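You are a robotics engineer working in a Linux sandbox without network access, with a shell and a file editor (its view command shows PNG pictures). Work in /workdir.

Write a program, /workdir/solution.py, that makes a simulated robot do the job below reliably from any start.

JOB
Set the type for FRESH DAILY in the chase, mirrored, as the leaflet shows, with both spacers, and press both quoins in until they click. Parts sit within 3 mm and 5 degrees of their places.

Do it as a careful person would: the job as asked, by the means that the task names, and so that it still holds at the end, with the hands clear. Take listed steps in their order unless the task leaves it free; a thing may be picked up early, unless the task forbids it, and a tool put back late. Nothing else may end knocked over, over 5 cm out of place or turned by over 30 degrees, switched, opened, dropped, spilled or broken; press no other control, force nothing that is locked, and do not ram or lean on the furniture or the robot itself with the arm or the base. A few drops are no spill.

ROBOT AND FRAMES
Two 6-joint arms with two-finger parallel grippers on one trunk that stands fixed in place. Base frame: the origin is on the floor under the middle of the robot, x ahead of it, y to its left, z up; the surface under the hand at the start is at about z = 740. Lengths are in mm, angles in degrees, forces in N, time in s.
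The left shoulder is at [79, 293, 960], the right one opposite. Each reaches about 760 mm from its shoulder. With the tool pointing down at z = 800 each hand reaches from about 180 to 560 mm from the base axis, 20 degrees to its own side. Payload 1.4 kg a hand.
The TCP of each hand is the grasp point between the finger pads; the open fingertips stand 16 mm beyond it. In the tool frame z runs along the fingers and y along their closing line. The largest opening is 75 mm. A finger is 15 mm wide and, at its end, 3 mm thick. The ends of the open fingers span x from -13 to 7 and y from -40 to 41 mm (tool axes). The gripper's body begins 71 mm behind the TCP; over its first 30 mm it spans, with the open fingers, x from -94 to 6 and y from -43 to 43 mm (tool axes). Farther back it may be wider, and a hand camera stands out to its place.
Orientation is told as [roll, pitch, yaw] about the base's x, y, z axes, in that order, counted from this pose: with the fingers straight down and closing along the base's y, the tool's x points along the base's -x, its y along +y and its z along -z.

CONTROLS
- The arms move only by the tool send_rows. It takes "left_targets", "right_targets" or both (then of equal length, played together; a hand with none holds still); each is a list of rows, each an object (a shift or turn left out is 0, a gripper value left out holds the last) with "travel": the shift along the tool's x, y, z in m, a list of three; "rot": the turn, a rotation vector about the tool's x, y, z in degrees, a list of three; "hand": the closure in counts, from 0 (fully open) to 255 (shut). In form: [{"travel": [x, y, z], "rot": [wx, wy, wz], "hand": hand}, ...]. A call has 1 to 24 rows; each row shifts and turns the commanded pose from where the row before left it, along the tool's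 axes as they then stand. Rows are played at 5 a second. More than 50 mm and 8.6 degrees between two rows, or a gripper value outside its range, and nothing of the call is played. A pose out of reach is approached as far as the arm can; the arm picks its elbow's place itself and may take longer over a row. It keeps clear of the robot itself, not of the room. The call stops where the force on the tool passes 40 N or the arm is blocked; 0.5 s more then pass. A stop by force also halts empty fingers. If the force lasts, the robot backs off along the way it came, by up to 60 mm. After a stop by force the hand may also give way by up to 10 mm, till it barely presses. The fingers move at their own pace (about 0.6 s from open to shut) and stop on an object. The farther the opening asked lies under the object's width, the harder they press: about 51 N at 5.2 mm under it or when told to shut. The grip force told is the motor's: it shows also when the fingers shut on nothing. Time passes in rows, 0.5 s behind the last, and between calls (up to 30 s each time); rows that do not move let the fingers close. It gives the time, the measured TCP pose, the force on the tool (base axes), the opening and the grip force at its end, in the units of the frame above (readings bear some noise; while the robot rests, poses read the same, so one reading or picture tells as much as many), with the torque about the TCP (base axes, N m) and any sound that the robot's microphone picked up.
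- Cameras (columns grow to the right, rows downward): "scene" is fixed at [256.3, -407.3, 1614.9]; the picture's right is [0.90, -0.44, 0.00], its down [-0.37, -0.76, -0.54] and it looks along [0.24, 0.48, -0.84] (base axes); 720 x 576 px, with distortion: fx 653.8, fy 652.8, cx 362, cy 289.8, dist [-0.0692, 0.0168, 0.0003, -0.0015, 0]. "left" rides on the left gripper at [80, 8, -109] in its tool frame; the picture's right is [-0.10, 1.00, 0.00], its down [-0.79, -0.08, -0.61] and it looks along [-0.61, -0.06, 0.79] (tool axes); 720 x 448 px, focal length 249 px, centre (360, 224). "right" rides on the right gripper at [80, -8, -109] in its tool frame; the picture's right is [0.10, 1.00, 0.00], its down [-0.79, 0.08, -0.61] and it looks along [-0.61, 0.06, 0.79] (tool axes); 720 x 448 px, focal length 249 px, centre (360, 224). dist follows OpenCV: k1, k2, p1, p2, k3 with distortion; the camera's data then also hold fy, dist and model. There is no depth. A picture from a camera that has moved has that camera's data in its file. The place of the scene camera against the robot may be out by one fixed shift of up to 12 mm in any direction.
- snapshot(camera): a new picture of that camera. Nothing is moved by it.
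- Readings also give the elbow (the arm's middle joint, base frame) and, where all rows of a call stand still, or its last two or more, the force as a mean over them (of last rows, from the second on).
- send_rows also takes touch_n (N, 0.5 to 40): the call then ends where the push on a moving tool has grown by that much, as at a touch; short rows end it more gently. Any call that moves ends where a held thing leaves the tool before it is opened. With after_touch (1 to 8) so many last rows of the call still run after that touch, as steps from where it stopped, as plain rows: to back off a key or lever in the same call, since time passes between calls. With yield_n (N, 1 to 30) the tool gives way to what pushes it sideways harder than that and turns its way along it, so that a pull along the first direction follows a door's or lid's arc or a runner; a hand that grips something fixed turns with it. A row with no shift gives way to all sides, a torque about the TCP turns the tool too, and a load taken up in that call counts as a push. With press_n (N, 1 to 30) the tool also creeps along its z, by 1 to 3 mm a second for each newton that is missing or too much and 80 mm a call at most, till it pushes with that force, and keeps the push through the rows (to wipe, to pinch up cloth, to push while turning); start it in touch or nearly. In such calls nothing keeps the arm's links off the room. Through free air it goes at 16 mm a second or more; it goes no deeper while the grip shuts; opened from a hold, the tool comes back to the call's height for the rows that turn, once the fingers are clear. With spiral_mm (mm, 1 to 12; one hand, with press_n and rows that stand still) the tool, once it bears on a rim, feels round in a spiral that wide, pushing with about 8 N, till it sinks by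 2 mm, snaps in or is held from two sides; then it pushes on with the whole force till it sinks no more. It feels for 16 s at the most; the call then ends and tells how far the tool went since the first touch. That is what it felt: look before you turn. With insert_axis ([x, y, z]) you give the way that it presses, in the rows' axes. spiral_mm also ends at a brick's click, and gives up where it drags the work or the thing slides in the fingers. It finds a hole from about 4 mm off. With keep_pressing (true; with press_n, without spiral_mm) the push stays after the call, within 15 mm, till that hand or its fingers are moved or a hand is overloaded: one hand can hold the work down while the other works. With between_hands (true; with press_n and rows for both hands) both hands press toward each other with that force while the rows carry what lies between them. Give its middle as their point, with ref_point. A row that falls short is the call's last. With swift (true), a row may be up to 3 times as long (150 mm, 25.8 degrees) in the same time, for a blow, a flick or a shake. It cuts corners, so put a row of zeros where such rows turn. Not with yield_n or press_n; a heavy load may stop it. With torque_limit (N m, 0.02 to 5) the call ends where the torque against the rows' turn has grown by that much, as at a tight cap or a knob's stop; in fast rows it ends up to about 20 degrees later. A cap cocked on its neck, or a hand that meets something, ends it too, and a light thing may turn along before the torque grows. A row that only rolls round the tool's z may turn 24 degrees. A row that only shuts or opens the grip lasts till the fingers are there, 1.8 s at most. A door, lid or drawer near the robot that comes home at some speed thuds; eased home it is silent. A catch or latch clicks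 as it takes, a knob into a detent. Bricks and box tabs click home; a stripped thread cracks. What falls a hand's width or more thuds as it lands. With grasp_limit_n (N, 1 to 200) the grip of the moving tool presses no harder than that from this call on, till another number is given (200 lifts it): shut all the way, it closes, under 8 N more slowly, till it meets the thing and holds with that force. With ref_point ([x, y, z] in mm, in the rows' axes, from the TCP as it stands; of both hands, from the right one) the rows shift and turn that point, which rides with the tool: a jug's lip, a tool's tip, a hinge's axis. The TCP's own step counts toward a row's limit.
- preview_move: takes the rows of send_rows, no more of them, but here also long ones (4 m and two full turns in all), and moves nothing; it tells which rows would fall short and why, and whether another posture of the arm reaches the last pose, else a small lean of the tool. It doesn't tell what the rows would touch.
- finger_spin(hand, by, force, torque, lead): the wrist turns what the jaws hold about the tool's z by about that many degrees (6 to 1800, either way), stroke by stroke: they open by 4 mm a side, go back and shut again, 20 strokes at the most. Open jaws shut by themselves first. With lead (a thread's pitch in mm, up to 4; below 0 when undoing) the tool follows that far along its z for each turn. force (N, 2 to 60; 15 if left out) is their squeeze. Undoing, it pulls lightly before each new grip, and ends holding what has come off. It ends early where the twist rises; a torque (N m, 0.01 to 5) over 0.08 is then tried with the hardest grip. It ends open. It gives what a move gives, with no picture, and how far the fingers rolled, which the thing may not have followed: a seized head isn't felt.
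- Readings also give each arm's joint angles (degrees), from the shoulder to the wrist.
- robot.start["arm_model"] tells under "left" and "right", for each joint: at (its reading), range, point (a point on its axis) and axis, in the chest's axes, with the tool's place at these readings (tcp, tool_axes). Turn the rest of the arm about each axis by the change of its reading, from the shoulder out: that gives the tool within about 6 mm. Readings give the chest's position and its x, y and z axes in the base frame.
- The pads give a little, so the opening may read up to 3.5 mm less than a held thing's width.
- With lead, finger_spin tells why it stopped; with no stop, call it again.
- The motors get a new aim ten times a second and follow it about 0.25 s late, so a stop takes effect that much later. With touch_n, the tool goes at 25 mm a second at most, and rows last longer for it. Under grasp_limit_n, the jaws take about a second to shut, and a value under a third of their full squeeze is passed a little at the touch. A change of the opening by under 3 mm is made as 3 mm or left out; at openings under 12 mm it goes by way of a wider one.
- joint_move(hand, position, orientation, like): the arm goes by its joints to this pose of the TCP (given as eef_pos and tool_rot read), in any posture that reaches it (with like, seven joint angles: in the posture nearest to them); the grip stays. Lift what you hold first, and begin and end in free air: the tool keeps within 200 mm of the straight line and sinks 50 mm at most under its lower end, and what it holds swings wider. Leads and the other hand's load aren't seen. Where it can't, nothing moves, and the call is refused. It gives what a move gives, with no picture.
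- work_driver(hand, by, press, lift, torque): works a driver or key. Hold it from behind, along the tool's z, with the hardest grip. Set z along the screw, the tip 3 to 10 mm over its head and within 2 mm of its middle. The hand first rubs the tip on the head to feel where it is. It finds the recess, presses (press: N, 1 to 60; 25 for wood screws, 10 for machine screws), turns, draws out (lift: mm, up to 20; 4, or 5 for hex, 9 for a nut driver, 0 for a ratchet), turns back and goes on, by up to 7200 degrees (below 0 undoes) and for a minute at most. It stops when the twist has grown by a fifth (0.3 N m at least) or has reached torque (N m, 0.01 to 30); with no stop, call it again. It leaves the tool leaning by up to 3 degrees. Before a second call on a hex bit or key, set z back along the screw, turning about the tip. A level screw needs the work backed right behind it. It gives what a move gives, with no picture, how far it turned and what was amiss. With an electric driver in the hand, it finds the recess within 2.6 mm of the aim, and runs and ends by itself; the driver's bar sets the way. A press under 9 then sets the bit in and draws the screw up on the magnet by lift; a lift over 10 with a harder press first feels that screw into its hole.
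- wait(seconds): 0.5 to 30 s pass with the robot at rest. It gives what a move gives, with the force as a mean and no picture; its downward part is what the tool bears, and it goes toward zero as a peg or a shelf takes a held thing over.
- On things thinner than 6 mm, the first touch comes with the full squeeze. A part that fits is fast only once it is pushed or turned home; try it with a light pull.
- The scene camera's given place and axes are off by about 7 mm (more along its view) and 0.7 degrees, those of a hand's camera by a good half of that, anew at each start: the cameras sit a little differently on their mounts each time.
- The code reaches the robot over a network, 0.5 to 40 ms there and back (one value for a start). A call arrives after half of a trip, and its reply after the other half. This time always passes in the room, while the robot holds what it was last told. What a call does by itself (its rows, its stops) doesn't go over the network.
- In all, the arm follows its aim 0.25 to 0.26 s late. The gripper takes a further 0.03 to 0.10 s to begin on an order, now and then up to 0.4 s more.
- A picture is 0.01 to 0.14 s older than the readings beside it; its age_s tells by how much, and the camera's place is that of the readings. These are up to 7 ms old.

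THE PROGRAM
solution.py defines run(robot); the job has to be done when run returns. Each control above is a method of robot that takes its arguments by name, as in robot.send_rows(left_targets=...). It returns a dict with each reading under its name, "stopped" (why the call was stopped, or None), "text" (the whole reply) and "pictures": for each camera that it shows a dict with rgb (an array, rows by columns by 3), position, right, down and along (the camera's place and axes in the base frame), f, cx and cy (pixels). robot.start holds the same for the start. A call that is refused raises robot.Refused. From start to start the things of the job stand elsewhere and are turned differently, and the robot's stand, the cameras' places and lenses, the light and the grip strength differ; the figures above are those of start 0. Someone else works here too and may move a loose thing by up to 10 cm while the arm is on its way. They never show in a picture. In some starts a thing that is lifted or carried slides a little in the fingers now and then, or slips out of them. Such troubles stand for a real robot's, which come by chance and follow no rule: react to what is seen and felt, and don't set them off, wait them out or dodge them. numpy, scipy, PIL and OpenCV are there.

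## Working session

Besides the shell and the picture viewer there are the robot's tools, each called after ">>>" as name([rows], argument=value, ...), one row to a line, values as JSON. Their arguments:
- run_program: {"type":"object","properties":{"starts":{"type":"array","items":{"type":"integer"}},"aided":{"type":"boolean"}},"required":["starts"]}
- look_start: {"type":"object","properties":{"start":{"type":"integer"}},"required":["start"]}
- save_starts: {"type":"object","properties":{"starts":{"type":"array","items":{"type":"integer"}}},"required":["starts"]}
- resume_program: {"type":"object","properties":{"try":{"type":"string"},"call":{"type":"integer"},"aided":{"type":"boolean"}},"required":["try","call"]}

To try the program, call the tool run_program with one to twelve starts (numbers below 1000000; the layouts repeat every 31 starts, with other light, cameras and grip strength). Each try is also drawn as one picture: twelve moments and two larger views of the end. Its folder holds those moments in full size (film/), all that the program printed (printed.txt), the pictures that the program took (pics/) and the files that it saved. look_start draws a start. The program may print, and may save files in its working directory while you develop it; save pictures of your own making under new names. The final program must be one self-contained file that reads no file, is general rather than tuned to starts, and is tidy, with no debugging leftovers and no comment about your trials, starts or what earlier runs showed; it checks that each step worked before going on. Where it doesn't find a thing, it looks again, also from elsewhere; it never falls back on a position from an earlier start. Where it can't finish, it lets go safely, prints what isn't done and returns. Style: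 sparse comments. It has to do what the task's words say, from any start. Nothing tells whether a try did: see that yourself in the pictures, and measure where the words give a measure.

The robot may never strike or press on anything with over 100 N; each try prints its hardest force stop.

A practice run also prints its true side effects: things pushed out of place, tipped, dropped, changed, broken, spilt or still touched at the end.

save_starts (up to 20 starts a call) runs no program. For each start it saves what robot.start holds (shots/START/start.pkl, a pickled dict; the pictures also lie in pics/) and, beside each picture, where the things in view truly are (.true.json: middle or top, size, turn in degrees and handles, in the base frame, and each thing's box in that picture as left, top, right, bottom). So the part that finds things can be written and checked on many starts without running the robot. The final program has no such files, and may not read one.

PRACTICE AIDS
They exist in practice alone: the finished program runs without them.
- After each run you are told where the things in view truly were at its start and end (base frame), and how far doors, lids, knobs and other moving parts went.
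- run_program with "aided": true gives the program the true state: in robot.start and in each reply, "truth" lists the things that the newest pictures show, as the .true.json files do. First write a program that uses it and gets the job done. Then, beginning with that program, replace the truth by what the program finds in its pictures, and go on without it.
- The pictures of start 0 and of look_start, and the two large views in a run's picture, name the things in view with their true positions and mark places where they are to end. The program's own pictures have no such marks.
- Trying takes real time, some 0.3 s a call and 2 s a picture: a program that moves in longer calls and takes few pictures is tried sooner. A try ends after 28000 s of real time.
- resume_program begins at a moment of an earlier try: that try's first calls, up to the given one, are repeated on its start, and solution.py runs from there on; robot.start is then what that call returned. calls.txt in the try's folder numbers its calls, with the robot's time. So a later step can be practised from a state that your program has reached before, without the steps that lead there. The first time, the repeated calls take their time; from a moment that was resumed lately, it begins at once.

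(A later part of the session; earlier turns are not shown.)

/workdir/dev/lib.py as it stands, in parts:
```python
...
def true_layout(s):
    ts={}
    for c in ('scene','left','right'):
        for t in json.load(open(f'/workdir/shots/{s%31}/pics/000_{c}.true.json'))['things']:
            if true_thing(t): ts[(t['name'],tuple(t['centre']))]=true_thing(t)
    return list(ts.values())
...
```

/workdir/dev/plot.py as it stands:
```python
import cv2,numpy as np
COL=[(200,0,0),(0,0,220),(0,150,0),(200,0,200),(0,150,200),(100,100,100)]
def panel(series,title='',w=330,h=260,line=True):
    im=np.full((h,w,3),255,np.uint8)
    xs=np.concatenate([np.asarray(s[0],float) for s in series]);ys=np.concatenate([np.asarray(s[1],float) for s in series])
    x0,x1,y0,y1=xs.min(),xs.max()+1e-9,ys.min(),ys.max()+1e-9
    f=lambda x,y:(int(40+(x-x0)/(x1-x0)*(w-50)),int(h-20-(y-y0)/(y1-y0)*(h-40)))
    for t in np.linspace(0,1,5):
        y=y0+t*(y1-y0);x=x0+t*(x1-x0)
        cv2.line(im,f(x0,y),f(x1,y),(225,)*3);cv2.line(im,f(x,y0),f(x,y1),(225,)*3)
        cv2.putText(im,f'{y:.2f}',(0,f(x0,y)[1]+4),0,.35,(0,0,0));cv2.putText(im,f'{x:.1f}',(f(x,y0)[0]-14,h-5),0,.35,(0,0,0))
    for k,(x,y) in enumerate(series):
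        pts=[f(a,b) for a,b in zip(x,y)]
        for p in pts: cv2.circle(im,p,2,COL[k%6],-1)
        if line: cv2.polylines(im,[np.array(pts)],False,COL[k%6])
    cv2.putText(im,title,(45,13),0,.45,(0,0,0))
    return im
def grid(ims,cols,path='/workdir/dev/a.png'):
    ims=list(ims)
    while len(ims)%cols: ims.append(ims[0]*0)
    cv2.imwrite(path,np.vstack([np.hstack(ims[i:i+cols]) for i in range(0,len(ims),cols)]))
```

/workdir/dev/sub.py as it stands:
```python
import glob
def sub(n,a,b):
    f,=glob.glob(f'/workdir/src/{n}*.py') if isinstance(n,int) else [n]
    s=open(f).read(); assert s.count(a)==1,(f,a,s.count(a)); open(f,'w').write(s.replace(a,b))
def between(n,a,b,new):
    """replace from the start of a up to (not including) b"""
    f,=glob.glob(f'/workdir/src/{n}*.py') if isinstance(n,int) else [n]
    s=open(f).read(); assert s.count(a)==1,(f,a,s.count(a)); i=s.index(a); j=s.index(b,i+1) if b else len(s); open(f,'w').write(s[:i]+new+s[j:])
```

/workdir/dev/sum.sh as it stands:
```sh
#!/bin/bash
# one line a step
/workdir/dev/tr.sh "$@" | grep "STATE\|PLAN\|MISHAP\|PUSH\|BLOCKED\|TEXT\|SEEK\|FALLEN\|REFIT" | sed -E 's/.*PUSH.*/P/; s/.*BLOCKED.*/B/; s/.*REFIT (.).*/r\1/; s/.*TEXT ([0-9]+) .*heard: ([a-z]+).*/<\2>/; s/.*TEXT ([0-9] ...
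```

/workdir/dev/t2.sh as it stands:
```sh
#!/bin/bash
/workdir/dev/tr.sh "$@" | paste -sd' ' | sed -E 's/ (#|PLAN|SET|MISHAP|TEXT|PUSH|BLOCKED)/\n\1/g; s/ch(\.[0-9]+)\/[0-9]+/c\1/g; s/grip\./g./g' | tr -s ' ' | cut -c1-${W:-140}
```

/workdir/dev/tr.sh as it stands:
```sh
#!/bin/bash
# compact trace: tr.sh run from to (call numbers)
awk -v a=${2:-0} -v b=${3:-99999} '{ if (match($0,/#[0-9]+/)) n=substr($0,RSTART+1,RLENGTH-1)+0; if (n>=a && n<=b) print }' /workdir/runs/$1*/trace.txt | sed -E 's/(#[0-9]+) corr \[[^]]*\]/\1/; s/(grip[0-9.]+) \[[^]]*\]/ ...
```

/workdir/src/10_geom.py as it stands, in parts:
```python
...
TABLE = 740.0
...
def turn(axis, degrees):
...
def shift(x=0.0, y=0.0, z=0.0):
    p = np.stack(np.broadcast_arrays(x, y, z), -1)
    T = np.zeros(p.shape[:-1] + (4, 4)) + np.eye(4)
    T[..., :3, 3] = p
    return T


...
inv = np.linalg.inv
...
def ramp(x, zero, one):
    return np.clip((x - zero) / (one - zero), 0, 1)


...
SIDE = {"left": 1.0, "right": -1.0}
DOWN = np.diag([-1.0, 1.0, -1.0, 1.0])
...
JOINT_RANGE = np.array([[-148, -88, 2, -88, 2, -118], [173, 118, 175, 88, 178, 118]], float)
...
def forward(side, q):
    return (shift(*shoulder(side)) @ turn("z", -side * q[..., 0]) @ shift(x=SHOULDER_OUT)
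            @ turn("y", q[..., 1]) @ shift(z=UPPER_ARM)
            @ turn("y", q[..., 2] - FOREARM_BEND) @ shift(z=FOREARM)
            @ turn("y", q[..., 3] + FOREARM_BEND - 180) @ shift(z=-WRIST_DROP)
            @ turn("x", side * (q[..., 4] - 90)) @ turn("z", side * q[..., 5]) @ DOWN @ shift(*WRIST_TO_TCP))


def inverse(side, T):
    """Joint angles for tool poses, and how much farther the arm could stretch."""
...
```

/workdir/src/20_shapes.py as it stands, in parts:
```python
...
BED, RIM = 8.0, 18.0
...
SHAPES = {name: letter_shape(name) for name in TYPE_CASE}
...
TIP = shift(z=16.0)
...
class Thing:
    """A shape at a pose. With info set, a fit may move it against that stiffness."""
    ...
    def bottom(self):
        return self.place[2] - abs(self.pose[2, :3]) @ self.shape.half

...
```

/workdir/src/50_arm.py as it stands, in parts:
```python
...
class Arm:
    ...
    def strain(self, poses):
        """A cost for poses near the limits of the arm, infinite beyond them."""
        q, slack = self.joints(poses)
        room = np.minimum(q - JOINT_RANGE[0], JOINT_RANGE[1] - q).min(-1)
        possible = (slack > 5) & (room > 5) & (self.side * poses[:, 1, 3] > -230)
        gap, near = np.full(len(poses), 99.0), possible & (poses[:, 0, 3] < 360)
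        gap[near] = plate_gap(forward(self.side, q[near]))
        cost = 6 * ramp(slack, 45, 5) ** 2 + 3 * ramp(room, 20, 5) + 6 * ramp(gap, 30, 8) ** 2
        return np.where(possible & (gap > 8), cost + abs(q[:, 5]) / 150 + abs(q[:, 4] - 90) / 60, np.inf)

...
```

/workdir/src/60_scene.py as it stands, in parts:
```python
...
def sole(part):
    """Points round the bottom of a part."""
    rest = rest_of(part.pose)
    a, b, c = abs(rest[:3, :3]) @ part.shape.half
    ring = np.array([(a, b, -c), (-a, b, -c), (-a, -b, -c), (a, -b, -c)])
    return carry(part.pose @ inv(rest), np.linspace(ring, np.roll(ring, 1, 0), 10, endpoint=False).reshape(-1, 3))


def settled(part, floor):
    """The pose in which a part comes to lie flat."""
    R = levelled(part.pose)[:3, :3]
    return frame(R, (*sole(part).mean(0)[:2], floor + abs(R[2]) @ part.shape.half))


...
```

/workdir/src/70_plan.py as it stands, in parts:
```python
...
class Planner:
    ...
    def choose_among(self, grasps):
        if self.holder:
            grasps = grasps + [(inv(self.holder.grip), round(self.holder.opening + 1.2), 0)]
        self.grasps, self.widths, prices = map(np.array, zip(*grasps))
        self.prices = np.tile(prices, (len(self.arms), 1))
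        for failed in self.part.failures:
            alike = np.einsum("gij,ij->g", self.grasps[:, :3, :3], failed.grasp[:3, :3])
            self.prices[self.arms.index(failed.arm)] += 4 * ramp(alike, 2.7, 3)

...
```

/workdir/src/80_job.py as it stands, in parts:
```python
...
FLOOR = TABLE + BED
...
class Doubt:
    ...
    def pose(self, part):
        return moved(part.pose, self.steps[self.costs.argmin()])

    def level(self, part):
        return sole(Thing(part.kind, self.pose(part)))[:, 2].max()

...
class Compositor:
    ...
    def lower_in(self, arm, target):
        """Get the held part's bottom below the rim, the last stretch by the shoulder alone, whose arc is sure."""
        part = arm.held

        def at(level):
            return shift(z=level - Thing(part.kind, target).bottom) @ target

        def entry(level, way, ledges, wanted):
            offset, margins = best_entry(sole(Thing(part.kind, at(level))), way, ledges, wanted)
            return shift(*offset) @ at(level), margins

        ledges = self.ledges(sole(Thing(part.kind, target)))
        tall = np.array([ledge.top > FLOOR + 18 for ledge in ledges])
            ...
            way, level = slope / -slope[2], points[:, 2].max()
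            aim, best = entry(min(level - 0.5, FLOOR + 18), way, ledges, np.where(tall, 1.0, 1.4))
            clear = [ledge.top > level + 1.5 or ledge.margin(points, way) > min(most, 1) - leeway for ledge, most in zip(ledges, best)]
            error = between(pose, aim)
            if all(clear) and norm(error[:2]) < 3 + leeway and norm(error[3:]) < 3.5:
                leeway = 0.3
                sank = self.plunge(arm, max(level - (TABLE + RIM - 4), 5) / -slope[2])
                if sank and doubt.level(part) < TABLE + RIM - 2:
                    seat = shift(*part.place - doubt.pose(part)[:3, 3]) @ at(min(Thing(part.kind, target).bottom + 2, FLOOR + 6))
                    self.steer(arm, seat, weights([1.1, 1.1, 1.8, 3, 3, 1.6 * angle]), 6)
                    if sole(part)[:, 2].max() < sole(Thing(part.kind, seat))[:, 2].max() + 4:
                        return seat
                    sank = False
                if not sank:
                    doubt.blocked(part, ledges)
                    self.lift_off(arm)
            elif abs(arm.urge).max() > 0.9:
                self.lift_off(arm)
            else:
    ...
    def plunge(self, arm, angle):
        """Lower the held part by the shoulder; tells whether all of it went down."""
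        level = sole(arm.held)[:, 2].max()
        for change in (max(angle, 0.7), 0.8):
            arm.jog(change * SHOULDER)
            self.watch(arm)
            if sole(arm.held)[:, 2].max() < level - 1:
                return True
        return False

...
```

>>> run_program(starts=[0,29,3,18], aided=true)

```text
start 0: the program ran to its end; ended at 1102 s after 992 calls; force stops 0; side effects: none; picture: runs/022_start0/film.png
truly, at the start (base frame, mm): letter f block middle [613.0, -208.0, 754.0], turned 80.0 degrees; letter r block middle [339.0, 213.0, 754.0], turned -100.0 degrees; letter e block middle [622.0, -49.0, 754.0], turned 31.0 degrees; letter s block middle [632.0, 64.0, 754.0], turned 12.0 degrees; letter h block middle [553.0, 279.0, 754.0], turned 42.0 degrees; letter d block middle [382.0, 155.0, 754.0], turned -64.0 degrees; letter a block middle [453.0, 155.0, 754.0], turned 8.0 degrees; letter i block middle [350.0, -134.0, 754.0], turned 93.0 degrees; letter l block middle [606.0, 129.0, 754.0], turned -124.0 degrees; letter y block middle [341.0, 334.0, 754.0], turned 171.0 degrees; long spacer middle [450.0, -179.0, 746.0], turned -41.0 degrees; short spacer middle [497.0, 215.0, 746.0], turned -176.0 degrees; spring quoin middle [478.0, 86.0, 749.0], turned -72.0 degrees; spring quoin middle [367.0, -82.0, 749.0], turned 69.0 degrees; letter t block middle [420.0, 207.0, 754.0], turned -96.0 degrees; letter p block middle [345.0, -198.0, 754.0], turned -90.0 degrees
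truly, at the end (base frame, mm): letter f block middle [568.0, -63.0, 762.0], turned -90.0 degrees; letter r block middle [568.0, -39.0, 762.0], turned -90.0 degrees; letter e block middle [568.0, -14.0, 762.0], turned -90.0 degrees; letter s block middle [568.0, 10.0, 762.0], turned -90.0 degrees; letter h block middle [568.0, 37.0, 762.0], turned 90.0 degrees; letter d block middle [513.0, -60.0, 762.0], turned -90.0 degrees; letter a block middle [513.0, -32.0, 762.0], turned -90.0 degrees; letter i block middle [513.0, -10.0, 762.0], turned 90.0 degrees; letter l block middle [512.0, 9.0, 762.0], turned -90.0 degrees; letter y block middle [512.0, 36.0, 762.0], turned -91.0 degrees; long spacer middle [541.0, -8.0, 754.0], turned -90.0 degrees; short spacer middle [541.0, -81.0, 754.0], turned 90.0 degrees; spring quoin middle [563.0, -98.0, 760.0], turned -90.0 degrees; spring quoin middle [517.0, -98.0, 760.0], turned -89.0 degrees; letter p block middle [345.0, -198.0, 754.0], turned -90.0 degrees; letter t block middle [420.0, 207.0, 754.0], turned -96.0 degrees
cpu 89

start 29: the program ran to its end; ended at 1110 s after 1033 calls; force stops 0; side effects: none; picture: runs/022_start29/film.png
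truly, at the start (base frame, mm): letter f block middle [518.0, -232.0, 754.0], turned 30.0 degrees; letter r block middle [684.0, -1.0, 754.0], turned -6.0 degrees; letter e block middle [446.0, -237.0, 754.0], turned -146.0 degrees; letter s block middle [383.0, 163.0, 754.0], turned -130.0 degrees; letter h block middle [471.0, -98.0, 754.0], turned -92.0 degrees; letter d block middle [403.0, 22.0, 754.0], turned -104.0 degrees; letter a block middle [577.0, 163.0, 754.0], turned -166.0 degrees; letter i block middle [669.0, -199.0, 754.0], turned -18.0 degrees; letter l block middle [575.0, 246.0, 754.0], turned 117.0 degrees; letter y block middle [645.0, 129.0, 754.0], turned 95.0 degrees; long spacer middle [506.0, 27.0, 746.0], turned -154.0 degrees; short spacer middle [482.0, -343.0, 746.0], turned 50.0 degrees; spring quoin middle [364.0, -175.0, 749.0], turned 86.0 degrees; spring quoin middle [359.0, -364.0, 749.0], turned -157.0 degrees; letter t block middle [470.0, 107.0, 754.0], turned -96.0 degrees; letter p block middle [395.0, -298.0, 754.0], turned -90.0 degrees
truly, at the end (base frame, mm): letter f block middle [618.0, -163.0, 762.0], turned -90.0 degrees; letter r block middle [618.0, -139.0, 762.0], turned -90.0 degrees; letter e block middle [618.0, -114.0, 762.0], turned -90.0 degrees; letter s block middle [618.0, -90.0, 762.0], turned 90.0 degrees; letter h block middle [618.0, -64.0, 762.0], turned -90.0 degrees; letter d block middle [562.0, -161.0, 762.0], turned -90.0 degrees; letter a block middle [563.0, -132.0, 762.0], turned -90.0 degrees; letter i block middle [562.0, -110.0, 762.0], turned 90.0 degrees; letter l block middle [562.0, -91.0, 762.0], turned -90.0 degrees; letter y block middle [564.0, -64.0, 762.0], turned -90.0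 degrees; long spacer middle [591.0, -109.0, 754.0], turned -90.0 degrees; short spacer middle [590.0, -181.0, 754.0], turned 90.0 degrees; spring quoin middle [613.0, -198.0, 760.0], turned 90.0 degrees; spring quoin middle [567.0, -198.0, 760.0], turned 90.0 degrees; letter p block middle [395.0, -298.0, 754.0], turned -90.0 degrees; green work t-shirt middle [635.0, 503.0, 781.0], its own corners (two of the hem, then the upper outer ends) [[499.0, 547.0, 742.0], [635.0, 521.0, 741.0], [549.0, 426.0, 743.0], [565.0, 581.0, 741.0]], the middle of its top edge [774.0, 494.0, 749.0], 13% lying open
cpu 95

start 3: the program ran to its end; ended at 217 s after 262 calls; force stops 0; side effects: type reglet is still touched; picture: runs/022_start3/film.png
truly, at the start (base frame, mm): letter f block middle [601.0, -206.0, 754.0], turned 85.0 degrees; letter r block middle [582.0, 275.0, 754.0], turned -88.0 degrees; letter e block middle [489.0, -245.0, 754.0], turned 123.0 degrees; letter s block middle [396.0, 43.0, 754.0], turned -80.0 degrees; letter h block middle [404.0, 120.0, 754.0], turned 132.0 degrees; letter d block middle [354.0, 308.0, 754.0], turned -113.0 degrees; letter a block middle [685.0, 243.0, 754.0], turned -154.0 degrees; letter i block middle [549.0, -270.0, 754.0], turned 141.0 degrees; letter l block middle [460.0, -15.0, 754.0], turned -72.0 degrees; letter y block middle [597.0, 200.0, 754.0], turned 66.0 degrees; long spacer middle [416.0, -147.0, 746.0], turned -178.0 degrees; short spacer middle [408.0, -42.0, 746.0], turned -171.0 degrees; spring quoin middle [496.0, -70.0, 749.0], turned 2.0 degrees; spring quoin middle [521.0, -144.0, 749.0], turned 75.0 degrees; letter t block middle [470.0, 207.0, 754.0], turned -96.0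 degrees; letter p block middle [395.0, -198.0, 754.0], turned -90.0 degrees
truly, at the end (base frame, mm): letter f block middle [601.0, -206.0, 754.0], turned 85.0 degrees; letter r block middle [582.0, 275.0, 754.0], turned -88.0 degrees; letter e block middle [489.0, -245.0, 754.0], turned 123.0 degrees; letter s block middle [396.0, 43.0, 754.0], turned -80.0 degrees; letter h block middle [404.0, 120.0, 754.0], turned 132.0 degrees; letter d block middle [354.0, 308.0, 754.0], turned -113.0 degrees; letter a block middle [685.0, 243.0, 754.0], turned -154.0 degrees; letter i block middle [549.0, -270.0, 754.0], turned 141.0 degrees; letter l block middle [460.0, -15.0, 754.0], turned -72.0 degrees; letter y block middle [597.0, 200.0, 754.0], turned 66.0 degrees; long spacer middle [603.0, -5.0, 814.0], turned 91.0 degrees; short spacer middle [590.0, -82.0, 754.0], turned 90.0 degrees; spring quoin middle [496.0, -70.0, 749.0], turned 2.0 degrees; spring quoin middle [521.0, -144.0, 749.0], turned 75.0 degrees; leaflet middle [806.0, -22.0, 873.0], turned -79.0 degrees; letter p block middle [395.0, -198.0, 754.0], turned -90.0 degrees
Trying again: long spacer would not go in
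Trying again: long spacer would not go in
ms.index(failed.arm)] += 4 * ramp(alike, 2.7, 3)
numpy._core._exceptions._UFuncOutputCastingError: Cannot cast ufunc 'add' output from dtype('float64') to dtype('int64') with casting rule 'same_kind'

cpu 16

start 18: the program ran to its end; ended at 869 s after 824 calls; force stops 0; side effects: none; picture: runs/022_start18/film.png
truly, at the start (base frame, mm): letter f block middle [239.0, -6.0, 754.0], turned -164.0 degrees; letter r block middle [416.0, 285.0, 754.0], turned -177.0 degrees; letter e block middle [311.0, -135.0, 754.0], turned -117.0 degrees; letter s block middle [344.0, 267.0, 754.0], turned 9.0 degrees; letter h block middle [532.0, -54.0, 754.0], turned -99.0 degrees; letter d block middle [462.0, 150.0, 754.0], turned 135.0 degrees; letter a block middle [294.0, 139.0, 754.0], turned -41.0 degrees; letter i block middle [230.0, -158.0, 754.0], turned -94.0 degrees; letter l block middle [347.0, 74.0, 754.0], turned -173.0 degrees; letter y block middle [233.0, 178.0, 754.0], turned -72.0 degrees; long spacer middle [306.0, -27.0, 746.0], turned -79.0 degrees; short spacer middle [506.0, -192.0, 746.0], turned -140.0 degrees; spring quoin middle [252.0, -263.0, 749.0], turned -71.0 degrees; spring quoin middle [388.0, -211.0, 749.0], turned -148.0 degrees; letter p block middle [245.0, -198.0, 754.0], turned -90.0 degrees; letter t block middle [320.0, 207.0, 754.0], turned -96.0 degrees
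truly, at the end (base frame, mm): letter f block middle [468.0, -63.0, 762.0], turned -90.0 degrees; letter r block middle [468.0, -39.0, 762.0], turned -90.0 degrees; letter e block middle [468.0, -14.0, 762.0], turned -90.0 degrees; letter s block middle [468.0, 10.0, 762.0], turned -90.0 degrees; letter h block middle [468.0, 36.0, 762.0], turned -90.0 degrees; letter d block middle [412.0, -60.0, 762.0], turned -90.0 degrees; letter a block middle [412.0, -32.0, 762.0], turned -90.0 degrees; letter i block middle [413.0, -10.0, 762.0], turned -90.0 degrees; letter l block middle [412.0, 9.0, 762.0], turned -90.0 degrees; letter y block middle [412.0, 36.0, 762.0], turned -90.0 degrees; long spacer middle [441.0, -8.0, 754.0], turned -90.0 degrees; short spacer middle [440.0, -81.0, 754.0], turned -90.0 degrees; spring quoin middle [463.0, -98.0, 760.0], turned -90.0 degrees; spring quoin middle [417.0, -98.0, 760.0], turned -91.0 degrees; letter t block middle [320.0, 207.0, 754.0], turned -96.0 degrees; letter p block middle [245.0, -198.0, 754.0], turned -90.0 degrees
cpu 68
```

```bash
cd /workdir && mkdir -p bak/022 && cp src/* bak/022/ && for s in 0 29 18 3; do echo == $s; W=170 dev/sum.sh 022_start$s; done
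```

```text
== 0

2 
22 short spacer lw14 0>0 483,219>360,40 ; rw14 10>10 360,40>538,-75 
51 short spacer rw14 10>10 358,39>538,-75 
94 long spacer rw18 -20>-20/4 451,-174>535,-2 
133 F rw22 27>27 616,-198>400,-260 ; rw36 -20>-20 400,-260>565,-55 
158 F rw36 -20>-20 402,-260>565,-55 
193 R lw36 0>0 326,211>330,0 ; rw36 -20>-20 330,0>564,-31 
218 R rw36 -20>-20 330,>564,-31 
268 E rw36 41>41 619,-40>400,-260 ; rw36 -20>-20 400,-260>563,-6 
293 E rw36 -20>-20 403,-259>563,-6 
336 S lw36 48>48 625,74>562,17 rs rF rR rE rl 
388 P P rs rF rR rE rS 
411 H lw28 27>27 538,285>561,44 
446 P P rl 
473 D rw27 20>20 371,155>510,-55 
514 A lw36 0>0 442,158>330,0 ; rw36 10>10 330,0>509,-26 
543 A rw36 20>20 326,>509,-26 
596 I rw15 20>20 350,-134>508,-4 
631 L lw22 27>27 597,138>507,14 B rs rE rS 
715 P P rF rE rD rL 
734 Y lw30 20>20 324,332>506,41 rs 
766 P P rR rE rS 
788 quoin lw38 41>-37/12 469,91>320,0 ; rw38 -10>-10 320,0>562,-90 
819 quoin rw38 -10>-10 326,-3>562,-90 P <snap> P 
874 quoin rw38 41>-37/12 366,-84>370,-80 ; rw18 10>10 370,-80>516,-92 
900 
900 quoin rw38 -30>48/12 369,-78>370,-80 ; rw18 10>10 370,-80>516,-92 
926 
926 quoin lw38 -30>48/12 362,-87>360,-90 ; rw18 10>10 360,-90>516,-92 
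952 quoin rw18 10>10 358,-87>516,-92 <snap> P 
988
== 29

2 
22 
22 short spacer rw14 10>10 484,-333>591,-172 B 
80 long spacer rw18 10>10/8 506,36>590,-98 
111 F rw36 0>0 518,-223>520,-270 ; rw22 27>27 520,-270>618,-153 
137 F rw22 27>27 519,-270>618,-153 
174 SEEK R None FALLEN 205 ('R', array([685 , 9.1, 753.8]), array([., -., 1.]), np.float64(.65), 517) 
205 R lw36 54>54 685,9>390,-100 ; rw26 27>27 390,-100>618,-129 
238 R rw26 27>27 392,-102>618,-129 
276 E rw24 27>27 447,-229>618,-104 rl 
309 S lw36 0>0 383,171>380,170 ; rw24 34>34 380,170>618,-79 
338 S rw24 34>34 377,170>618,-79 rs rS 
372 P P rs 
393 P P rs rS 
418 H rw28 34>34 472,-88>618,-53 rs 
453 P P rF rl 
473 D rw27 10>10 402,32>563,-151 
508 A lw36 20>20 576,172>380,0 ; rw36 -10>-10 380,0>563,-122 
534 A rw36 -10>-10 379,2>563,-122 
591 I rw36 34>34 670,-189>563,-99 
640 L lw22 20>20 574,255>370,0 ; rw36 -10>-10 370,0>563,-80 
671 L rw36 -10>-10 373,1>563,-80 rs 
734 Y lw30 41>41 645,139>400,0 ; rw36 -20>-20 400,0>563,-54 
760 Y rw36 -20>-20 397,1>563,-54 rs 
803 P P 
826 quoin rw38 41>-37/12 367,-164>370,-160 ; rw18 20>20 370,-160>614,-188 
855 quoin rw38 0>0 363,-355>370,-360 ; rw38 -30>48/12 370,-360>430,-220 ; rw18 20>20 430,-220>614,-188 
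882 quoin rw38 -30>48/12 369,-359>430,-220 ; rw18 20>20 430,-220>614,-188 
906 
906 quoin rw18 20>20 376,-159>614,-188 P P P P 
959 
959 quoin rw18 20>20 609,-188>614,-188 P <snap> P 
994 quoin rw18 10>10 426,-219>568,-188 <snap> P 
1029
== 18

2 
22 short spacer rw14 0>0 508,-203>456,-88 B 
85 
85 P P 
106 long spacer lw18 10>10 329,-21>464,-15 
146 F rw36 -10>-10 264,9>485,-73 
188 R lw26 20>20 471,278>488,-49 
230 
230 E rw36 10>10 321,-128>490,-23 
264 S lw36 10>10 397,268>493, rs 
294 H rw28 20>20 550,-70>496,26 B rs 
346 
346 P P rl 
366 D lw27 0>0 503,139>430,-64 
443 
443 A lw36 10>10 335,147>434,-36 
488 I lw15 0>0 238,-142>436,-13 
531 L rw36 10>10 380,76>438,5 
571 P P rs rD 
594 Y lw36 -10>-10 278,192>441,31 rs rD 
627 quoin rw24 -20>-20 250,-247>310,-250 ; rw38 -30>48/12 310,-250>470,-190 ; rw38 0>0 470,-190>477,-107 
655 quoin rw38 -30>48/12 311,-249>470,-190 ; rw38 0>0 470,-190>477,-107 
682 quoin rw38 20>20 465,-190>477,-107 P <snap> P rD 
717 
717 P P 
736 P P 
755 quoin rw38 -30>48/12 390,-209>450,-190 ; rw18 0>0 450,-190>431,-102 
781 quoin rw18 0>0 445,-192>431,-102 P <snap> P rR rE 
818
== 3

2 
22 short spacer rw14 20>20 409,-48>590,-90 
71 long spacer rw18 -10>-10/12 414,-153>591,-17 !! step long spacer would not go in 
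170 long spacer rw18 -10/13>-12/12 588,-17>591,-17 !! step long spacer would not go in 
262  if mishaps > MOST_MISHAPS_IN_A_ROW or self.step():
```

```bash
cd /workdir && W=150 dev/t2.sh 022_start3 80 170 | cut -c1-150
```

```text
#80 c.93 steer miss .6 [-.8 -.7 -.3 -.2 0 0] 
#84 look right t=101 corr [.7 -3.3 1.5 -.4 -.9 -.2] P8 L8 q7 c8 n 13 g.73 at [-.6 13 44.8 -.5 -12.2 -.5] 
#86 c.75 g.71 at [1.8 18 22.1 .1 -12.5 -.3] steer miss .7 [-1.7 1.7 -2.3 -.1 .5 .3] jog [0 .4 0 -.6 -.7 -.2] [-.1 3.5 -5.3 2.4 -.6 -.4] 
#88 c.76 g.72 at [5.5 22 22.6 .7 -13.1 0] jog [0 0 0 1 0 .1] [0 0 -1.9 1.6 0 .1] 
#90 c.75 g.72 at [-.1 20 20.4 .3 -12.1 0] jog [0 .2 0 -.5 0 0] [.1 1.7 -2.5 .8 0 .1] 
#92 c.74 g.72 at [2.7 21 20.2 .4 -12.4 -.1] jog [0 0 0 .3 0 0] [0 -1.6 2.4 -.6 0 0] 
#94 c.76 g.72 at [-1.1 19.5 19.4 .3 -11.5 0] jog [0 0 0 -.7 0 0] [0 .5 -1.1 0 0 0] 
#96 c.75 g.72 at [3.1 21.3 23.1 .6 -12.4 -.1] jog [0 1.9 0 0 0 0] [-.1 -.3 3.6 -1.4 -.2 0] 
#98 c.74 g.73 at [-3.6 19.8 9.5 1 -10.7 -.2] jog [0 -.4 0 -.4 .4 0] [0 -1.3 2.4 -1.5 .2 0] 
#100 c.75 g.73 at [-2.6 19.1 9.6 1 -11 -.3] jog [0 -.4 0 -.3 .1 0] [0 .7 -1.5 .6 .2 0] 
#102 c.73 g.71 at [-1.9 19.1 9.8 .9 -11.1 -.3] jog [0 -.4 0 -.1 0 0] [.1 1 -2.7 1.1 -.1 0] 
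#104 c.76 g.71 at [.9 20.2 13.2 1.1 -11.7 -.4] jog [0 -.5 0 .3 0 -.3] [0 -1.9 1.1 -.3 0 -.4] 
#106 c.74 g.72 at [4.3 21.8 27.9 1.4 -13.1 -.1] jog [0 .8 0 .2 .2 0] [0 0 .8 -.1 .2 -.1] 
#108 c.75 g.72 at [1.9 20.4 22.6 .8 -12.5 -.1] jog [0 1.9 0 0 0 0] [0 -.1 3.1 -1.2 -.2 .1] 
#110 c.74 g.72 at [-4.1 19.4 10.4 .5 -11.1 0] jog [0 -.3 0 -.7 .4 0] [.2 -1.7 3.1 -2.2 .1 .2] 
#112 c.74 g.70 at [-5.5 19.6 10.4 .6 -11.4 -.1] jog [0 -.2 0 -1 .6 -.2] [0 -.6 1.1 -1.7 1.1 -.3] 
#114 c.73 g.68 at [-.1 19.2 10.5 -.2 -12.9 -.1] jog [0 -.3 0 .2 -.2 0] [-.1 -.5 .9 -.4 -.1 0] 
#116 c.73 g.69 at [-.2 18.9 10.3 -.6 -12.8 -.2] jog [0 -.3 0 0 -.2 -.3] [.1 .5 -.9 .5 -.1 -.4] 
#118 c.74 g.70 at [-.9 19.5 10.3 -.8 -12.8 .1] jog [0 .7 0 0 0 0] [0 .5 -.1 -.1 0 .3] 
#120 c.72 g.71 at [-.7 19.6 6.6 -1.1 -12.6 -.1] jog [0 -.5 0 .4 0 -.1] [0 .5 -1.1 .5 0 0] 
#122 c.72 g.70 at [-.6 19.6 6.6 -1.3 -12.5 -.2] jog [0 -.5 0 .4 0 -.2] [-.1 .1 -.7 .4 0 -.1] 
#124 c.74 g.71 at [.1 19.8 8 -1.4 -12.6 -.2] jog [0 -.5 0 .5 0 -.2] [.1 .8 -3.1 2.7 0 -.3] 
#126 c.74 g.72 at [-.7 19.9 13.6 -1.7 -12.4 .3] jog [0 1.1 0 0 0 0] [0 -.7 2.3 -1 0 0] 
#128 c.73 g.72 at [-2.4 19.5 10.1 -1.8 -12 .3] jog [0 -.5 0 -.2 .1 .1] [0 -.3 .2 -.3 .1 .3] 
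#130 c.73 g.72 at [-1.5 19.4 11.3 -1.9 -12.2 -.1] jog [0 -.5 0 -.1 0 0] [0 -.8 1.9 -1.1 0 0] 
#132 c.73 g.72 at [-2.4 19.4 10 -1.9 -12.2 -.1] jog [0 -.5 0 -.2 .1 0] [0 -2 3.8 -2.2 .1 0] 
#134 c.73 g.72 at [-3.5 18.8 11.8 -1.9 -12.6 -.1] jog [0 -.3 0 -.8 0 0] [0 -.7 1.4 -1.9 -.2 .1] 
#136 c.75 g.73 at [-1 20.8 13.9 -1.3 -13.6 -.1] jog [0 -.4 0 0 .4 0] [0 -.2 .2 0 .6 0] 
#138 c.74 g.74 at [0 19.2 14.2 -1.9 -13.8 -.2] jog [0 -.4 0 0 -.2 0] [0 -.8 1.1 -.2 -.2 0] 
#140 c.75 g.73 at [-2.3 18.9 15.8 -1.9 -13.5 -.1] jog [0 0 0 -.8 0 -.1] [0 0 .6 -.8 0 -.2] 
#142 c.74 g.74 at [-2.1 19.1 13.7 -1.9 -13.8 -.1] jog [0 -.3 0 -.5 0 0] [.1 -.7 .9 -.9 0 0] 
#144 c.76 g.73 at [-.8 19.7 17.1 -1.7 -14.4 -.1] jog [0 1.5 0 0 0 0] [0 -.2 1.3 -.2 .1 0] 
#146 c.74 g.74 at [-4.4 18.5 12.5 -1.9 -13.7 -.1] jog [0 -.2 0 -1.1 0 0] [0 .1 -.3 -.5 -.1 0] 
#148 c.74 g.73 at [-2.9 19.6 13.5 -1.7 -14.2 0] jog [0 -.3 0 -.6 .2 .1] [0 -.2 .3 -.5 .3 .1] 
#150 c.74 g.74 at [-.7 19.3 14.3 -1.8 -14.6 -.2] jog [0 -.3 0 -.3 -.1 0] [0 .1 -.3 .1 0 .1] 
#152 c.76 g.74 at [-.1 19.7 14.8 -1.8 -14.7 -.2] jog [0 -.3 0 0 -.1 0] [0 .1 -1.1 .3 -.1 0] 
#154 c.76 g.75 at [3.5 21.5 20.5 -1.3 -15.5 -.2] jog [0 .2 0 .6 0 0] [.1 .1 .1 1.6 0 -.1] 
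#156 c.75 g.73 at [-3.3 19 16.1 -2 -13.9 -.1] jog [0 0 0 -1.1 0 0] [0 .1 -.2 -.2 0 .1] 
#158 c.75 g.74 at [-2.3 19.4 16.7 -2 -14.1 -.1] jog [0 0 0 -.8 0 0] [0 .2 -.6 .2 0 0] 
#160 c.77 g.73 at [-1.7 19.7 17.3 -1.9 -14.2 -.1] jog [0 0 0 -.6 .1 0] [-.1 0 -.6 -.4 .2 0] 
#162 c.73 g.74 at [2.9 20.7 21.7 -1.6 -15.2 -.2] jog [0 .3 0 .2 -.1 0] [.1 .4 .1 .4 -.1 -.2] 
#164 c.75 g.74 at [-.1 19.8 16 -1.9 -14.4 0] jog [0 1.4 0 0 0 0] [0 1.6 -.7 -.1 -.1 .5] 
#166 c.73 g.75 at [-.8 20 5.6 -1.9 -13.6 -.6] 
MISHAP in step long spacer would not go in 
#170 look right t=157 corr [-1.6 1.2 -2.5 -.3 .4 .1] P8 L8 q7 c8 n 13
SET s[-1.6 -53.8 0]9 STATE 170
PLAN long spacer right w18 tilt -10/13>-12/12 from [588.2 -17.5 810.7] to [591.7 -17.1 756.2]
```

```bash
cd /workdir && cat dev/lib.py | head -40; cat > dev/slack.py <<'E'
from lib import *
rows=[]
for r in sorted(glob.glob('runs/02[12]_start*')):
    J=pickle.load(open(r+'/log.pkl','rb'))['J']
    for n,name,q0,cmds,q1,neu,fr,F in J:
        if len(cmds)==3:
            side=SIDE[name];slack=inverse(side,forward(side,q0))[1]
            if abs(cmds[1][2]-cmds[0][2])<1e-6: rows.append((slack,q0[2],q1[2]-q0[2],abs(cmds[1][1]-cmds[0][1])>1e-6))
rows=np.array(rows)
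for lo,hi in zip((0,5,10,15,20,25,30,40,60,100),(5,10,15,20,25,30,40,60,100,400)):
    m=(rows[:,0]>=lo)&(rows[:,0]<hi)
    if m.any(): print(lo,hi,m.sum(),'q3 %.0f'%rows[m,1].mean(),'unasked J3 rms %.2f  p90 %.2f'%(np.sqrt((rows[m,2]**2).mean()),np.percentile(abs(rows[m,2]),90)))
J=pickle.load(open('runs/022_start3/log.pkl','rb'))['J']
for n,name,q0,cmds,q1,neu,fr,F in J:
    if 83<=n<=100: print(n,q0[1:4],'cmd',cmds[-3:,1:4].ravel(),'->',q1[1:4])
E
python3 dev/slack.py
```

```text
import os;os.environ["OMP_NUM_THREADS"]=os.environ["OPENBLAS_NUM_THREADS"]="1"
import glob,pickle,json,sys,time
sys.path.insert(0,'/workdir/dev')
for _f in sorted(glob.glob('/workdir/src/*.py')): exec(compile(open(_f).read(),_f,'exec'))
np.set_printoptions(suppress=True,precision=2,linewidth=200)
from plot import grid,panel
def draw(view,things,sc=3,crop=None,others=()):
    im=cv2.resize((view.image*[1,1.05,1.05])[...,::-1].clip(0,255).astype(np.uint8),None,fx=sc,fy=sc,interpolation=cv2.INTER_CUBIC)
    for t in things:
        o=Outline(view,t,[*things,*others])
        if not len(o.points): continue
        o.search(1.5);P=carry(t.pose,o.points);m=o.misses(P)
        for u,w,tr,e in zip(view.project(P),o.weight,o.trust,m):
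            cv2.circle(im,tuple(int(round(a)) for a in((u+.5)*sc-.5)),1 if w>.3 else 0,(0,255,0) if abs(e)<.8 and tr>.15 else (255,0,255),-1)
    if crop: im=im[int(crop[1]*sc):int(crop[3]*sc),int(crop[0]*sc):int(crop[2]*sc)]
    return im
def readpose(r,h): return frame(Rotation.from_euler('xyz',r[h+'_tool_rot'],degrees=True).as_matrix(),r[h+'_eef_pos'])@DOWN
def kind_of(n): return n.split()[1].upper() if n.startswith('letter') else {'spring quoin':'quoin'}.get(n,n)
def true_thing(t):
    k=kind_of(t['name'])
    if k not in SHAPES: return None
    T=shift(*t['centre'][:2],np.mean(t['foot_top_z']))@turn('z',t['yaw']+90)
    if k=='quoin' and t['tilt']>45: T=T@turn('x',-90)
    return Thing(k,T)
def true_layout(s):
    ts={}
    for c in ('scene','left','right'):
        for t in json.load(open(f'/workdir/shots/{s%31}/pics/000_{c}.true.json'))['things']:
            if true_thing(t): ts[(t['name'],tuple(t['centre']))]=true_thing(t)
    return list(ts.values())
def describe(t,pick):
    a,b=pick@t.grasp,t.put@t.grasp;f=lambda T:round(np.degrees(np.arctan2(-T[2,0],-T[2,2])));l=lambda T:round(np.degrees(np.arccos(min(1,abs(T[2,:3]).max()))))
    return f"{t.arm.name[0]}{t.width}:{f(a)}{'/%d'%l(pick) if l(pick) else ''}{'>%d'%f(b) if f(a)!=f(b) else ''}{'/%d'%l(t.put) if l(t.put) else ''}"
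def load_views(run,keep=lambda l:True):
    """(log entry, View, things) for each logged picture"""
    V=pickle.load(open(f'{run}/log.pkl','rb'))['V'];snaps=[int(l.split()[0]) for l in open(f'{run}/calls.txt') if 'snapshot' in l]
    files=[f for f in sorted(glob.glob(f'{run}/pics/*.png'),key=lambda f:int(os.path.basename(f).split('_')[0])) if not os.path.basename(f).startswith('000')]
    byn=dict(zip(snaps,files))
    for l in V:
        if not keep(l) or l['n'] not in byn: continue
0 5 22 q3 27 unasked J3 rms 2.38  p90 3.04
5 10 70 q3 35 unasked J3 rms 1.23  p90 2.03
10 15 93 q3 39 unasked J3 rms 0.66  p90 1.10
15 20 122 q3 43 unasked J3 rms 0.43  p90 0.69
20 25 157 q3 47 unasked J3 rms 0.16  p90 0.20
25 30 135 q3 51 unasked J3 rms 0.13  p90 0.10
30 40 278 q3 56 unasked J3 rms 0.16  p90 0.30
40 60 334 q3 65 unasked J3 rms 0.13  p90 0.10
60 100 138 q3 74 unasked J3 rms 0.08  p90 0.10
100 400 205 q3 102 unasked J3 rms 0.07  p90 0.10
83 [69.8 48.4 74.9] cmd [73.51 31.55 64.27 73.42 33.77 62.13 73.42 33.77 62.13] -> [71.3 34.2 63.1]
85 [71.3 34.2 63.1] cmd [75.76 32.24 59.92 76.5  31.93 59.5  76.5  31.93 59.5 ] -> [74.1 33.9 60. ]
87 [74.1 33.9 60. ] cmd [74.12 33.34 60.2  77.8  33.34 58.49 74.57 33.34 58.49] -> [77.6 28.6 62.4]
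89 [77.6 28.6 62.4] cmd [77.62 28.04 62.6  77.62 28.04 64.77 77.62 28.04 64.77] -> [77.6 26.7 64. ]
91 [77.6 26.7 64. ] cmd [77.62 26.14 64.2  80.8  26.14 61.37 77.8  26.14 63.71] -> [79.3 24.2 64.8]
93 [79.3 24.2 64.8] cmd [79.32 23.64 65.   79.32 23.64 67.31 79.32 23.64 65.32] -> [77.7 26.6 64.2]
95 [77.7 26.6 64.2] cmd [77.72 26.04 64.4  77.72 26.04 62.51 77.72 26.04 62.51] -> [78.2 25.5 64.2]
97 [78.2 25.5 64.2] cmd [78.22 24.94 64.4  82.17 24.94 64.4  82.17 24.94 64.4 ] -> [77.9 29.1 62.8]
99 [77.9 29.1 62.8] cmd [77.92 28.54 63.   74.26 28.54 60.52 77.5  28.54 62.63] -> [76.6 31.5 61.3]
```

```bash
cd /workdir && cat > dev/t.py <<'E'
from lib import *
sh=SHAPES['long spacer']
for c in ((590,-28),(590,-128),(540,-28),(590,72)):
  print(c)
  goal=shift(c[0],c[1]+19.75,TABLE+BED+6.45)
  for side,yaw in itertools.product((-1,1),(90,270)):
    for lean in (8,12):
      out=[]
      for tilt in (-40,-30,-20,-10,0,10,20,27,34,41):
        best=[]
        for offs in ((-30,30),(-50,50)):
          s=[]
          for x in offs:
            T=goal@turn('y',-lean)@turn('z',yaw)@shift(x,0,-1.5+5.4*abs(np.sin(np.radians(tilt))))@turn('y',-tilt)@DOWN@inv(TIP)
            q,sl=inverse(side,T); s.append(sl if (q>JOINT_RANGE[0]+5).all() and (q<JOINT_RANGE[1]-5).all() else -99)
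          best.append(max(s))
        out.append('%d:%.0f/%.0f'%(tilt,*best))
      if c==(590,-28) or lean==8 and side==-1: print(side,yaw,'lean',lean,' '.join(out))
import collections
print(collections.Counter(tuple(([t.place+[195,170,-14] for t in true_layout(s) if t.kind=='P']+[t.place+[120,-235,-14] for t in true_layout(s) if t.kind=='T'])[0][:2].round().astype(int).tolist()) for s in range(31)))
E
python3 dev/t.py
```

```text
(590, -28)
-1 90 lean 8 -40:-99/-99 -30:-99/-99 -20:-99/-99 -10:-72/-60 0:-47/-37 10:-25/-16 20:-4/3 27:8/15 34:19/24 41:28/32
-1 90 lean 12 -40:-99/-99 -30:-99/-99 -20:-85/-73 -10:-58/-46 0:-32/-22 10:-9/1 20:12/20 27:24/31 34:35/41 41:43/48
-1 270 lean 8 -40:32/34 -30:29/32 -20:21/26 -10:9/16 0:-99/2 10:-99/-99 20:-99/-99 27:-99/-99 34:-99/-99 41:-99/-99
-1 270 lean 12 -40:44/46 -30:42/46 -20:36/41 -10:25/32 0:-99/18 10:-99/-99 20:-99/-99 27:-99/-99 34:-99/-99 41:-99/-99
1 90 lean 8 -40:30/32 -30:25/29 -20:17/22 -10:4/11 0:-99/-5 10:-99/-99 20:-99/-99 27:-99/-99 34:-99/-99 41:-99/-99
1 90 lean 12 -40:42/44 -30:39/43 -20:32/37 -10:20/27 0:-99/-99 10:-99/-99 20:-99/-99 27:-99/-99 34:-99/-99 41:-99/-99
1 270 lean 8 -40:-99/-99 -30:-99/-99 -20:-99/-99 -10:-81/-70 0:-56/-45 10:-32/-23 20:-11/-3 27:2/9 34:14/20 41:24/29
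1 270 lean 12 -40:-99/-99 -30:-99/-99 -20:-96/-83 -10:-67/-56 0:-41/-30 10:-17/-7 20:5/13 27:18/25 34:29/36 41:39/44
(590, -128)
-1 90 lean 8 -40:-99/-99 -30:-99/-99 -20:-41/-31 -10:-20/-11 0:-1/6 10:14/20 20:27/31 27:34/37 34:39/41 41:42/42
-1 270 lean 8 -40:35/34 -30:37/36 -20:37/38 -10:34/36 0:26/30 10:14/20 20:-2/5 27:-99/-99 34:-99/-99 41:-99/-99
(540, -28)
-1 90 lean 8 -40:-99/-99 -30:-99/-99 -20:-99/-99 -10:-32/-19 0:-5/6 10:19/29 20:41/49 27:54/62 34:66/72 41:76/81
-1 270 lean 8 -40:82/84 -30:78/81 -20:69/74 -10:56/63 0:-99/-99 10:-99/-99 20:-99/-99 27:-99/-99 34:-99/-99 41:-99/-99
(590, 72)
-1 90 lean 8 -40:-99/-99 -30:-99/-99 -20:-99/-99 -10:-134/-121 0:-105/-93 10:-77/-66 20:-52/-41 27:-35/-25 34:-20/-11 41:-6/2
-1 270 lean 8 -40:-99/-99 -30:-99/-99 -20:-99/-99 -10:-99/-99 0:-99/-99 10:-99/-99 20:-99/-99 27:-99/-99 34:-99/-99 41:-99/-99
Counter({(540, -28): 6, (590, -28): 5, (490, 22): 4, (590, -128): 2, (490, -128): 2, (440, -28): 2, (440, -78): 2, (540, 72): 1, (590, -78): 1, (540, -128): 1, (490, -28): 1, (540, 22): 1, (540, -78): 1, (440, 72): 1, (440, -128): 1})
```

```bash
cd /workdir && cat > /tmp/e.py <<'E'
import sys; sys.path.insert(0,'dev')
from sub import *
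sub(70,'round(self.holder.opening + 1.2), 0)]','round(self.holder.opening + 1.2), 0.0)]')
sub(50,'''        cost = 6 * ramp(slack, 45, 5) ** 2 + 3 * ramp(room, 20, 5)''','''        cost = 6 * ramp(slack, 45, 5) ** 2 + 14 * ramp(slack, 24, 5) + 3 * ramp(room, 20, 5)''')
sub(80,'''            return shift(z=level - Thing(part.kind, target).bottom) @ target
''','''            return shift(z=level - heel(part.kind, target)) @ target
''')
sub(80,'''        return sole(Thing(part.kind, self.pose(part)))[:, 2].max()''','''        return heel(part.kind, self.pose(part))''')
sub(80,'''at(min(Thing(part.kind, target).bottom + 2, FLOOR + 6))''','''at(min(heel(part.kind, target) + 2, FLOOR + 6))''')
sub(80,'''if sole(part)[:, 2].max() < sole(Thing(part.kind, seat))[:, 2].max() + 4:''','''if heel(part.kind, part.pose) < heel(part.kind, seat) + 4:''')
sub(80,'''        level = sole(arm.held)[:, 2].max()
''','''        part = arm.held
        level = heel(part.kind, part.pose)
''')
sub(80,'''if sole(arm.held)[:, 2].max() < level - 1:''','''if heel(part.kind, part.pose) < level - 1:''')
sub(60,'''def settled(''','''def heel(kind, pose):
    """The height of the highest point of a part's bottom."""
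    return sole(Thing(kind, pose))[:, 2].max()


def settled(''')
E
python3 /tmp/e.py; W=130 dev/t2.sh 022_start0 888 928; echo; W=150 dev/t2.sh 022_start29 925 994 | grep -v "^#9[67]"
```

```text
#890 look right t=968 corr [1.6 -.7 -2.7 .5 -.2 -.5] P7 c9 n 2 g.56 at [-167.5 -49.2 31.4 20.6 4.4 27.1] 
#892 c.89 g.76 at [-166.7 -53.7 -2.4 12 3.2 27.4] steer miss .7 [-2.2 2 3 -.1 -.4 .3] jog [0 0 0 -.7 -1.1 .1] [-.2 -.1 -.1 -.7 -1.
#894 c.89 g.76 at [-167.9 -50.9 -5.7 13.4 3.1 26.8] steer miss .5 [-.9 -.8 -.7 -1.4 -.7 .9] 
#900 look right t=977 corr [-.5 .4 -.5 .1 -.1 -.1] P8 q8 c9 n 3 STATE 900 STATE 900
PLAN quoin right w38 tilt -30/0>48/12 from [369.4 -78.4 749] to [370 -80 753.6] ; right w18 tilt 10/0>10/0 from [370 -80 753.6] to
#904 look right t=989 corr [.5 .8 2 -.7 -.2 .3] q8 c9 n 3 
#908 c.92 steer miss .8 [-2.1 .5 -.7 0 .2 0] 
#910 c.93 steer miss .8 [.2 1.2 -.9 0 .3 0] 
#914 look right t=1002 corr [-2 -2.4 -.9 -.4 0 .3] c7 n 2 g.36 at [-173.6 -57.4 32.8 -12.1 6.4 -61.6] 
#916 c.34 g.46 at [-167.8 -53.6 -.8 -11 6.4 -62.1] steer miss .5 [-1.1 1.9 1.4 .3 0 .1] jog [0 1.4 0 -1.2 -.6 0] [0 1.6 .1 -1.1 -.
#918 c.35 g.47 at [-169.5 -53.9 -8 -11.4 6.9 -62] jog [0 0 0 -.6 -.3 -.1] [0 -.1 -.1 -.2 -.1 0] 
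#920 c.22 g.46 at [-169.3 -52.9 -7.7 -11.2 6.8 -61.9] steer miss .9 [.5 1.2 1.3 .2 -.4 0] 
#926 look right t=1013 corr [.2 -.4 0 .5 -.2 1] q5 c8 n 3 STATE 926 STATE 926
PLAN quoin left w38 tilt -30/0>48/12 from [362.7 -87.7 749] to [360 -90 753.6] ; right w18 tilt 10/0>10/0 from [360 -90 753.6] to 


#925 c.78 g.69 at [23.2 -70.2 17.2 .3 -.2 -.3] jog [0 0 0 0 0 .8] [0 0 -.1 0 .1 .7] 
#927 c.78 g.69 at [23.3 -69.6 17.1 .5 -.3 -1] jog [0 1.2 0 0 0 0] [0 1 .5 -.1 0 -.1] 
#929 c.78 g.69 at [19.1 -70.4 7.7 .3 .7 -1.1] jog [0 0 0 -1 0 -.4] [.1 .6 0 -1.1 -.1 -.4] 
#931 c.75 g.64 at [20.7 -70 .2 .3 .5 -.6] jog [0 .7 0 0 0 0] [-.1 .4 -.1 -.1 -.1 0] 
#933 c.78 g.66 at [21 -70 -1.5 .3 .5 -.6] jog [0 -.4 0 -.2 0 -.4] [0 -.3 .3 -.6 0 -.5] 
#935 c.72 g.64 at [22.7 -70.1 -1.6 .2 0 -.1] jog [0 -.3 0 0 0 0] [.1 0 0 0 0 0] 
#937 c.72 g.65 at [22.6 -70.2 -1.6 .2 0 -.2] jog [0 -.3 0 0 0 .1] [-.1 -.4 .5 0 0 0] 
#939 c.71 g.66 at [21.8 -70.4 -.1 .2 0 -.1] jog [0 -.2 0 -.1 0 .2] [0 -.2 .6 -.6 0 .1] 
#941 c.78 g.66 at [22 -70.4 -1.2 .3 -.2 -.2] jog [0 -.3 0 0 0 .2] [0 -.1 .2 0 0 0] 
#943 c.77 g.67 at [21.3 -70.6 -1.3 .2 -.1 -.3] jog [0 -.3 0 -.1 0 .2] [0 0 .2 -.1 0 .2] 
#945 c.76 g.66 at [21.1 -70.5 -1.7 .3 -.1 -.4] steer miss 2.1 [2.1 .6 3.7 -.3 .1 .4] 
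PUSH [0 0 -16.] read [3.3 1 17.8] moved [-3.1 .1 -6.2 -.2 .9 .1] 
PUSH [0 0 -23.] read [1 .3 25.1] moved [-5.5 -.4 -9.2 -.1 1.5 .1] 
PUSH [0 0 -29.] read [5.9 .8 29.5] moved [-8.1 -.8 -15.3 -.2 2.3 .1] 
PUSH [0 0 -34.] read [7.8 1.9 33.8] moved [-7.9 -1.1 -15.7 -.3 2.3 0] 
#959 look right t=1032 corr [-.2 -.4 .1 .1 .1 .1] c8 n 3
SET s[-.5 -53.1 .1]7 l[.4 19.4 .6]10 F[28.2 -34.6 .3]8 R[27.8 -10.6 .2]8 E[27.9 14.7 .3]8 S[27.8 38.3 1.4]8 H[27.7 65 -.1]8 D[-28 -32.4 .4]8 A[-27.4 -
PLAN quoin right w18 tilt 20/0>20/0 from [609.6 -188.8 760] to [614.4 -188.5 760] 
#980 c.78 g.66 at [21.8 -69.9 9.2 .2 .4 -.2] jog [0 .7 0 0 0 0] [0 .1 .3 0 0 0] 
#982 c.77 g.66 at [20.1 -70.3 6.8 .2 .7 -.3] jog [0 .6 0 -1.1 0 -.3] [0 .6 .2 -1.5 0 -.4] 
#984 c.79 g.61 at [23.5 -69.9 1.3 .1 .1 .1] steer miss .4 [-.3 0 .7 -.1 -.1 -.1] 
PUSH [0 0 -16.] read [3.7 1 18] moved [-3.3 0 -5.8 0 .8 .1] 
TEXT 987 None ["right joints allow a turn about the tool's z of: [110.0, -130.0]", 'heard: snap'] 
PUSH [0 0 -23.] read [2.8 .1 24] moved [-5.8 .3 -10.6 -.2 1.5 .1] 
#994 look right t=1066 corr [.1 -.2 -.8 .1 0 0] c8 n 3
SET s[-.3 -53 -.1]6 l[.6 19.3 .2]10 F[28.4 -34.8 .1]8 R[28.1 -10.7 .2]8 E[28.2 14.6 .1]8 S[28.1 38.2 1.6]8 H[28.1 64.8 0]8 D[-27.7 -32.3 .1]8 A[-27 -3
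PLAN quoin right w18 tilt 10/0>10/0 from [426.9 -219.9 752] to [568 -188.6 760]
```

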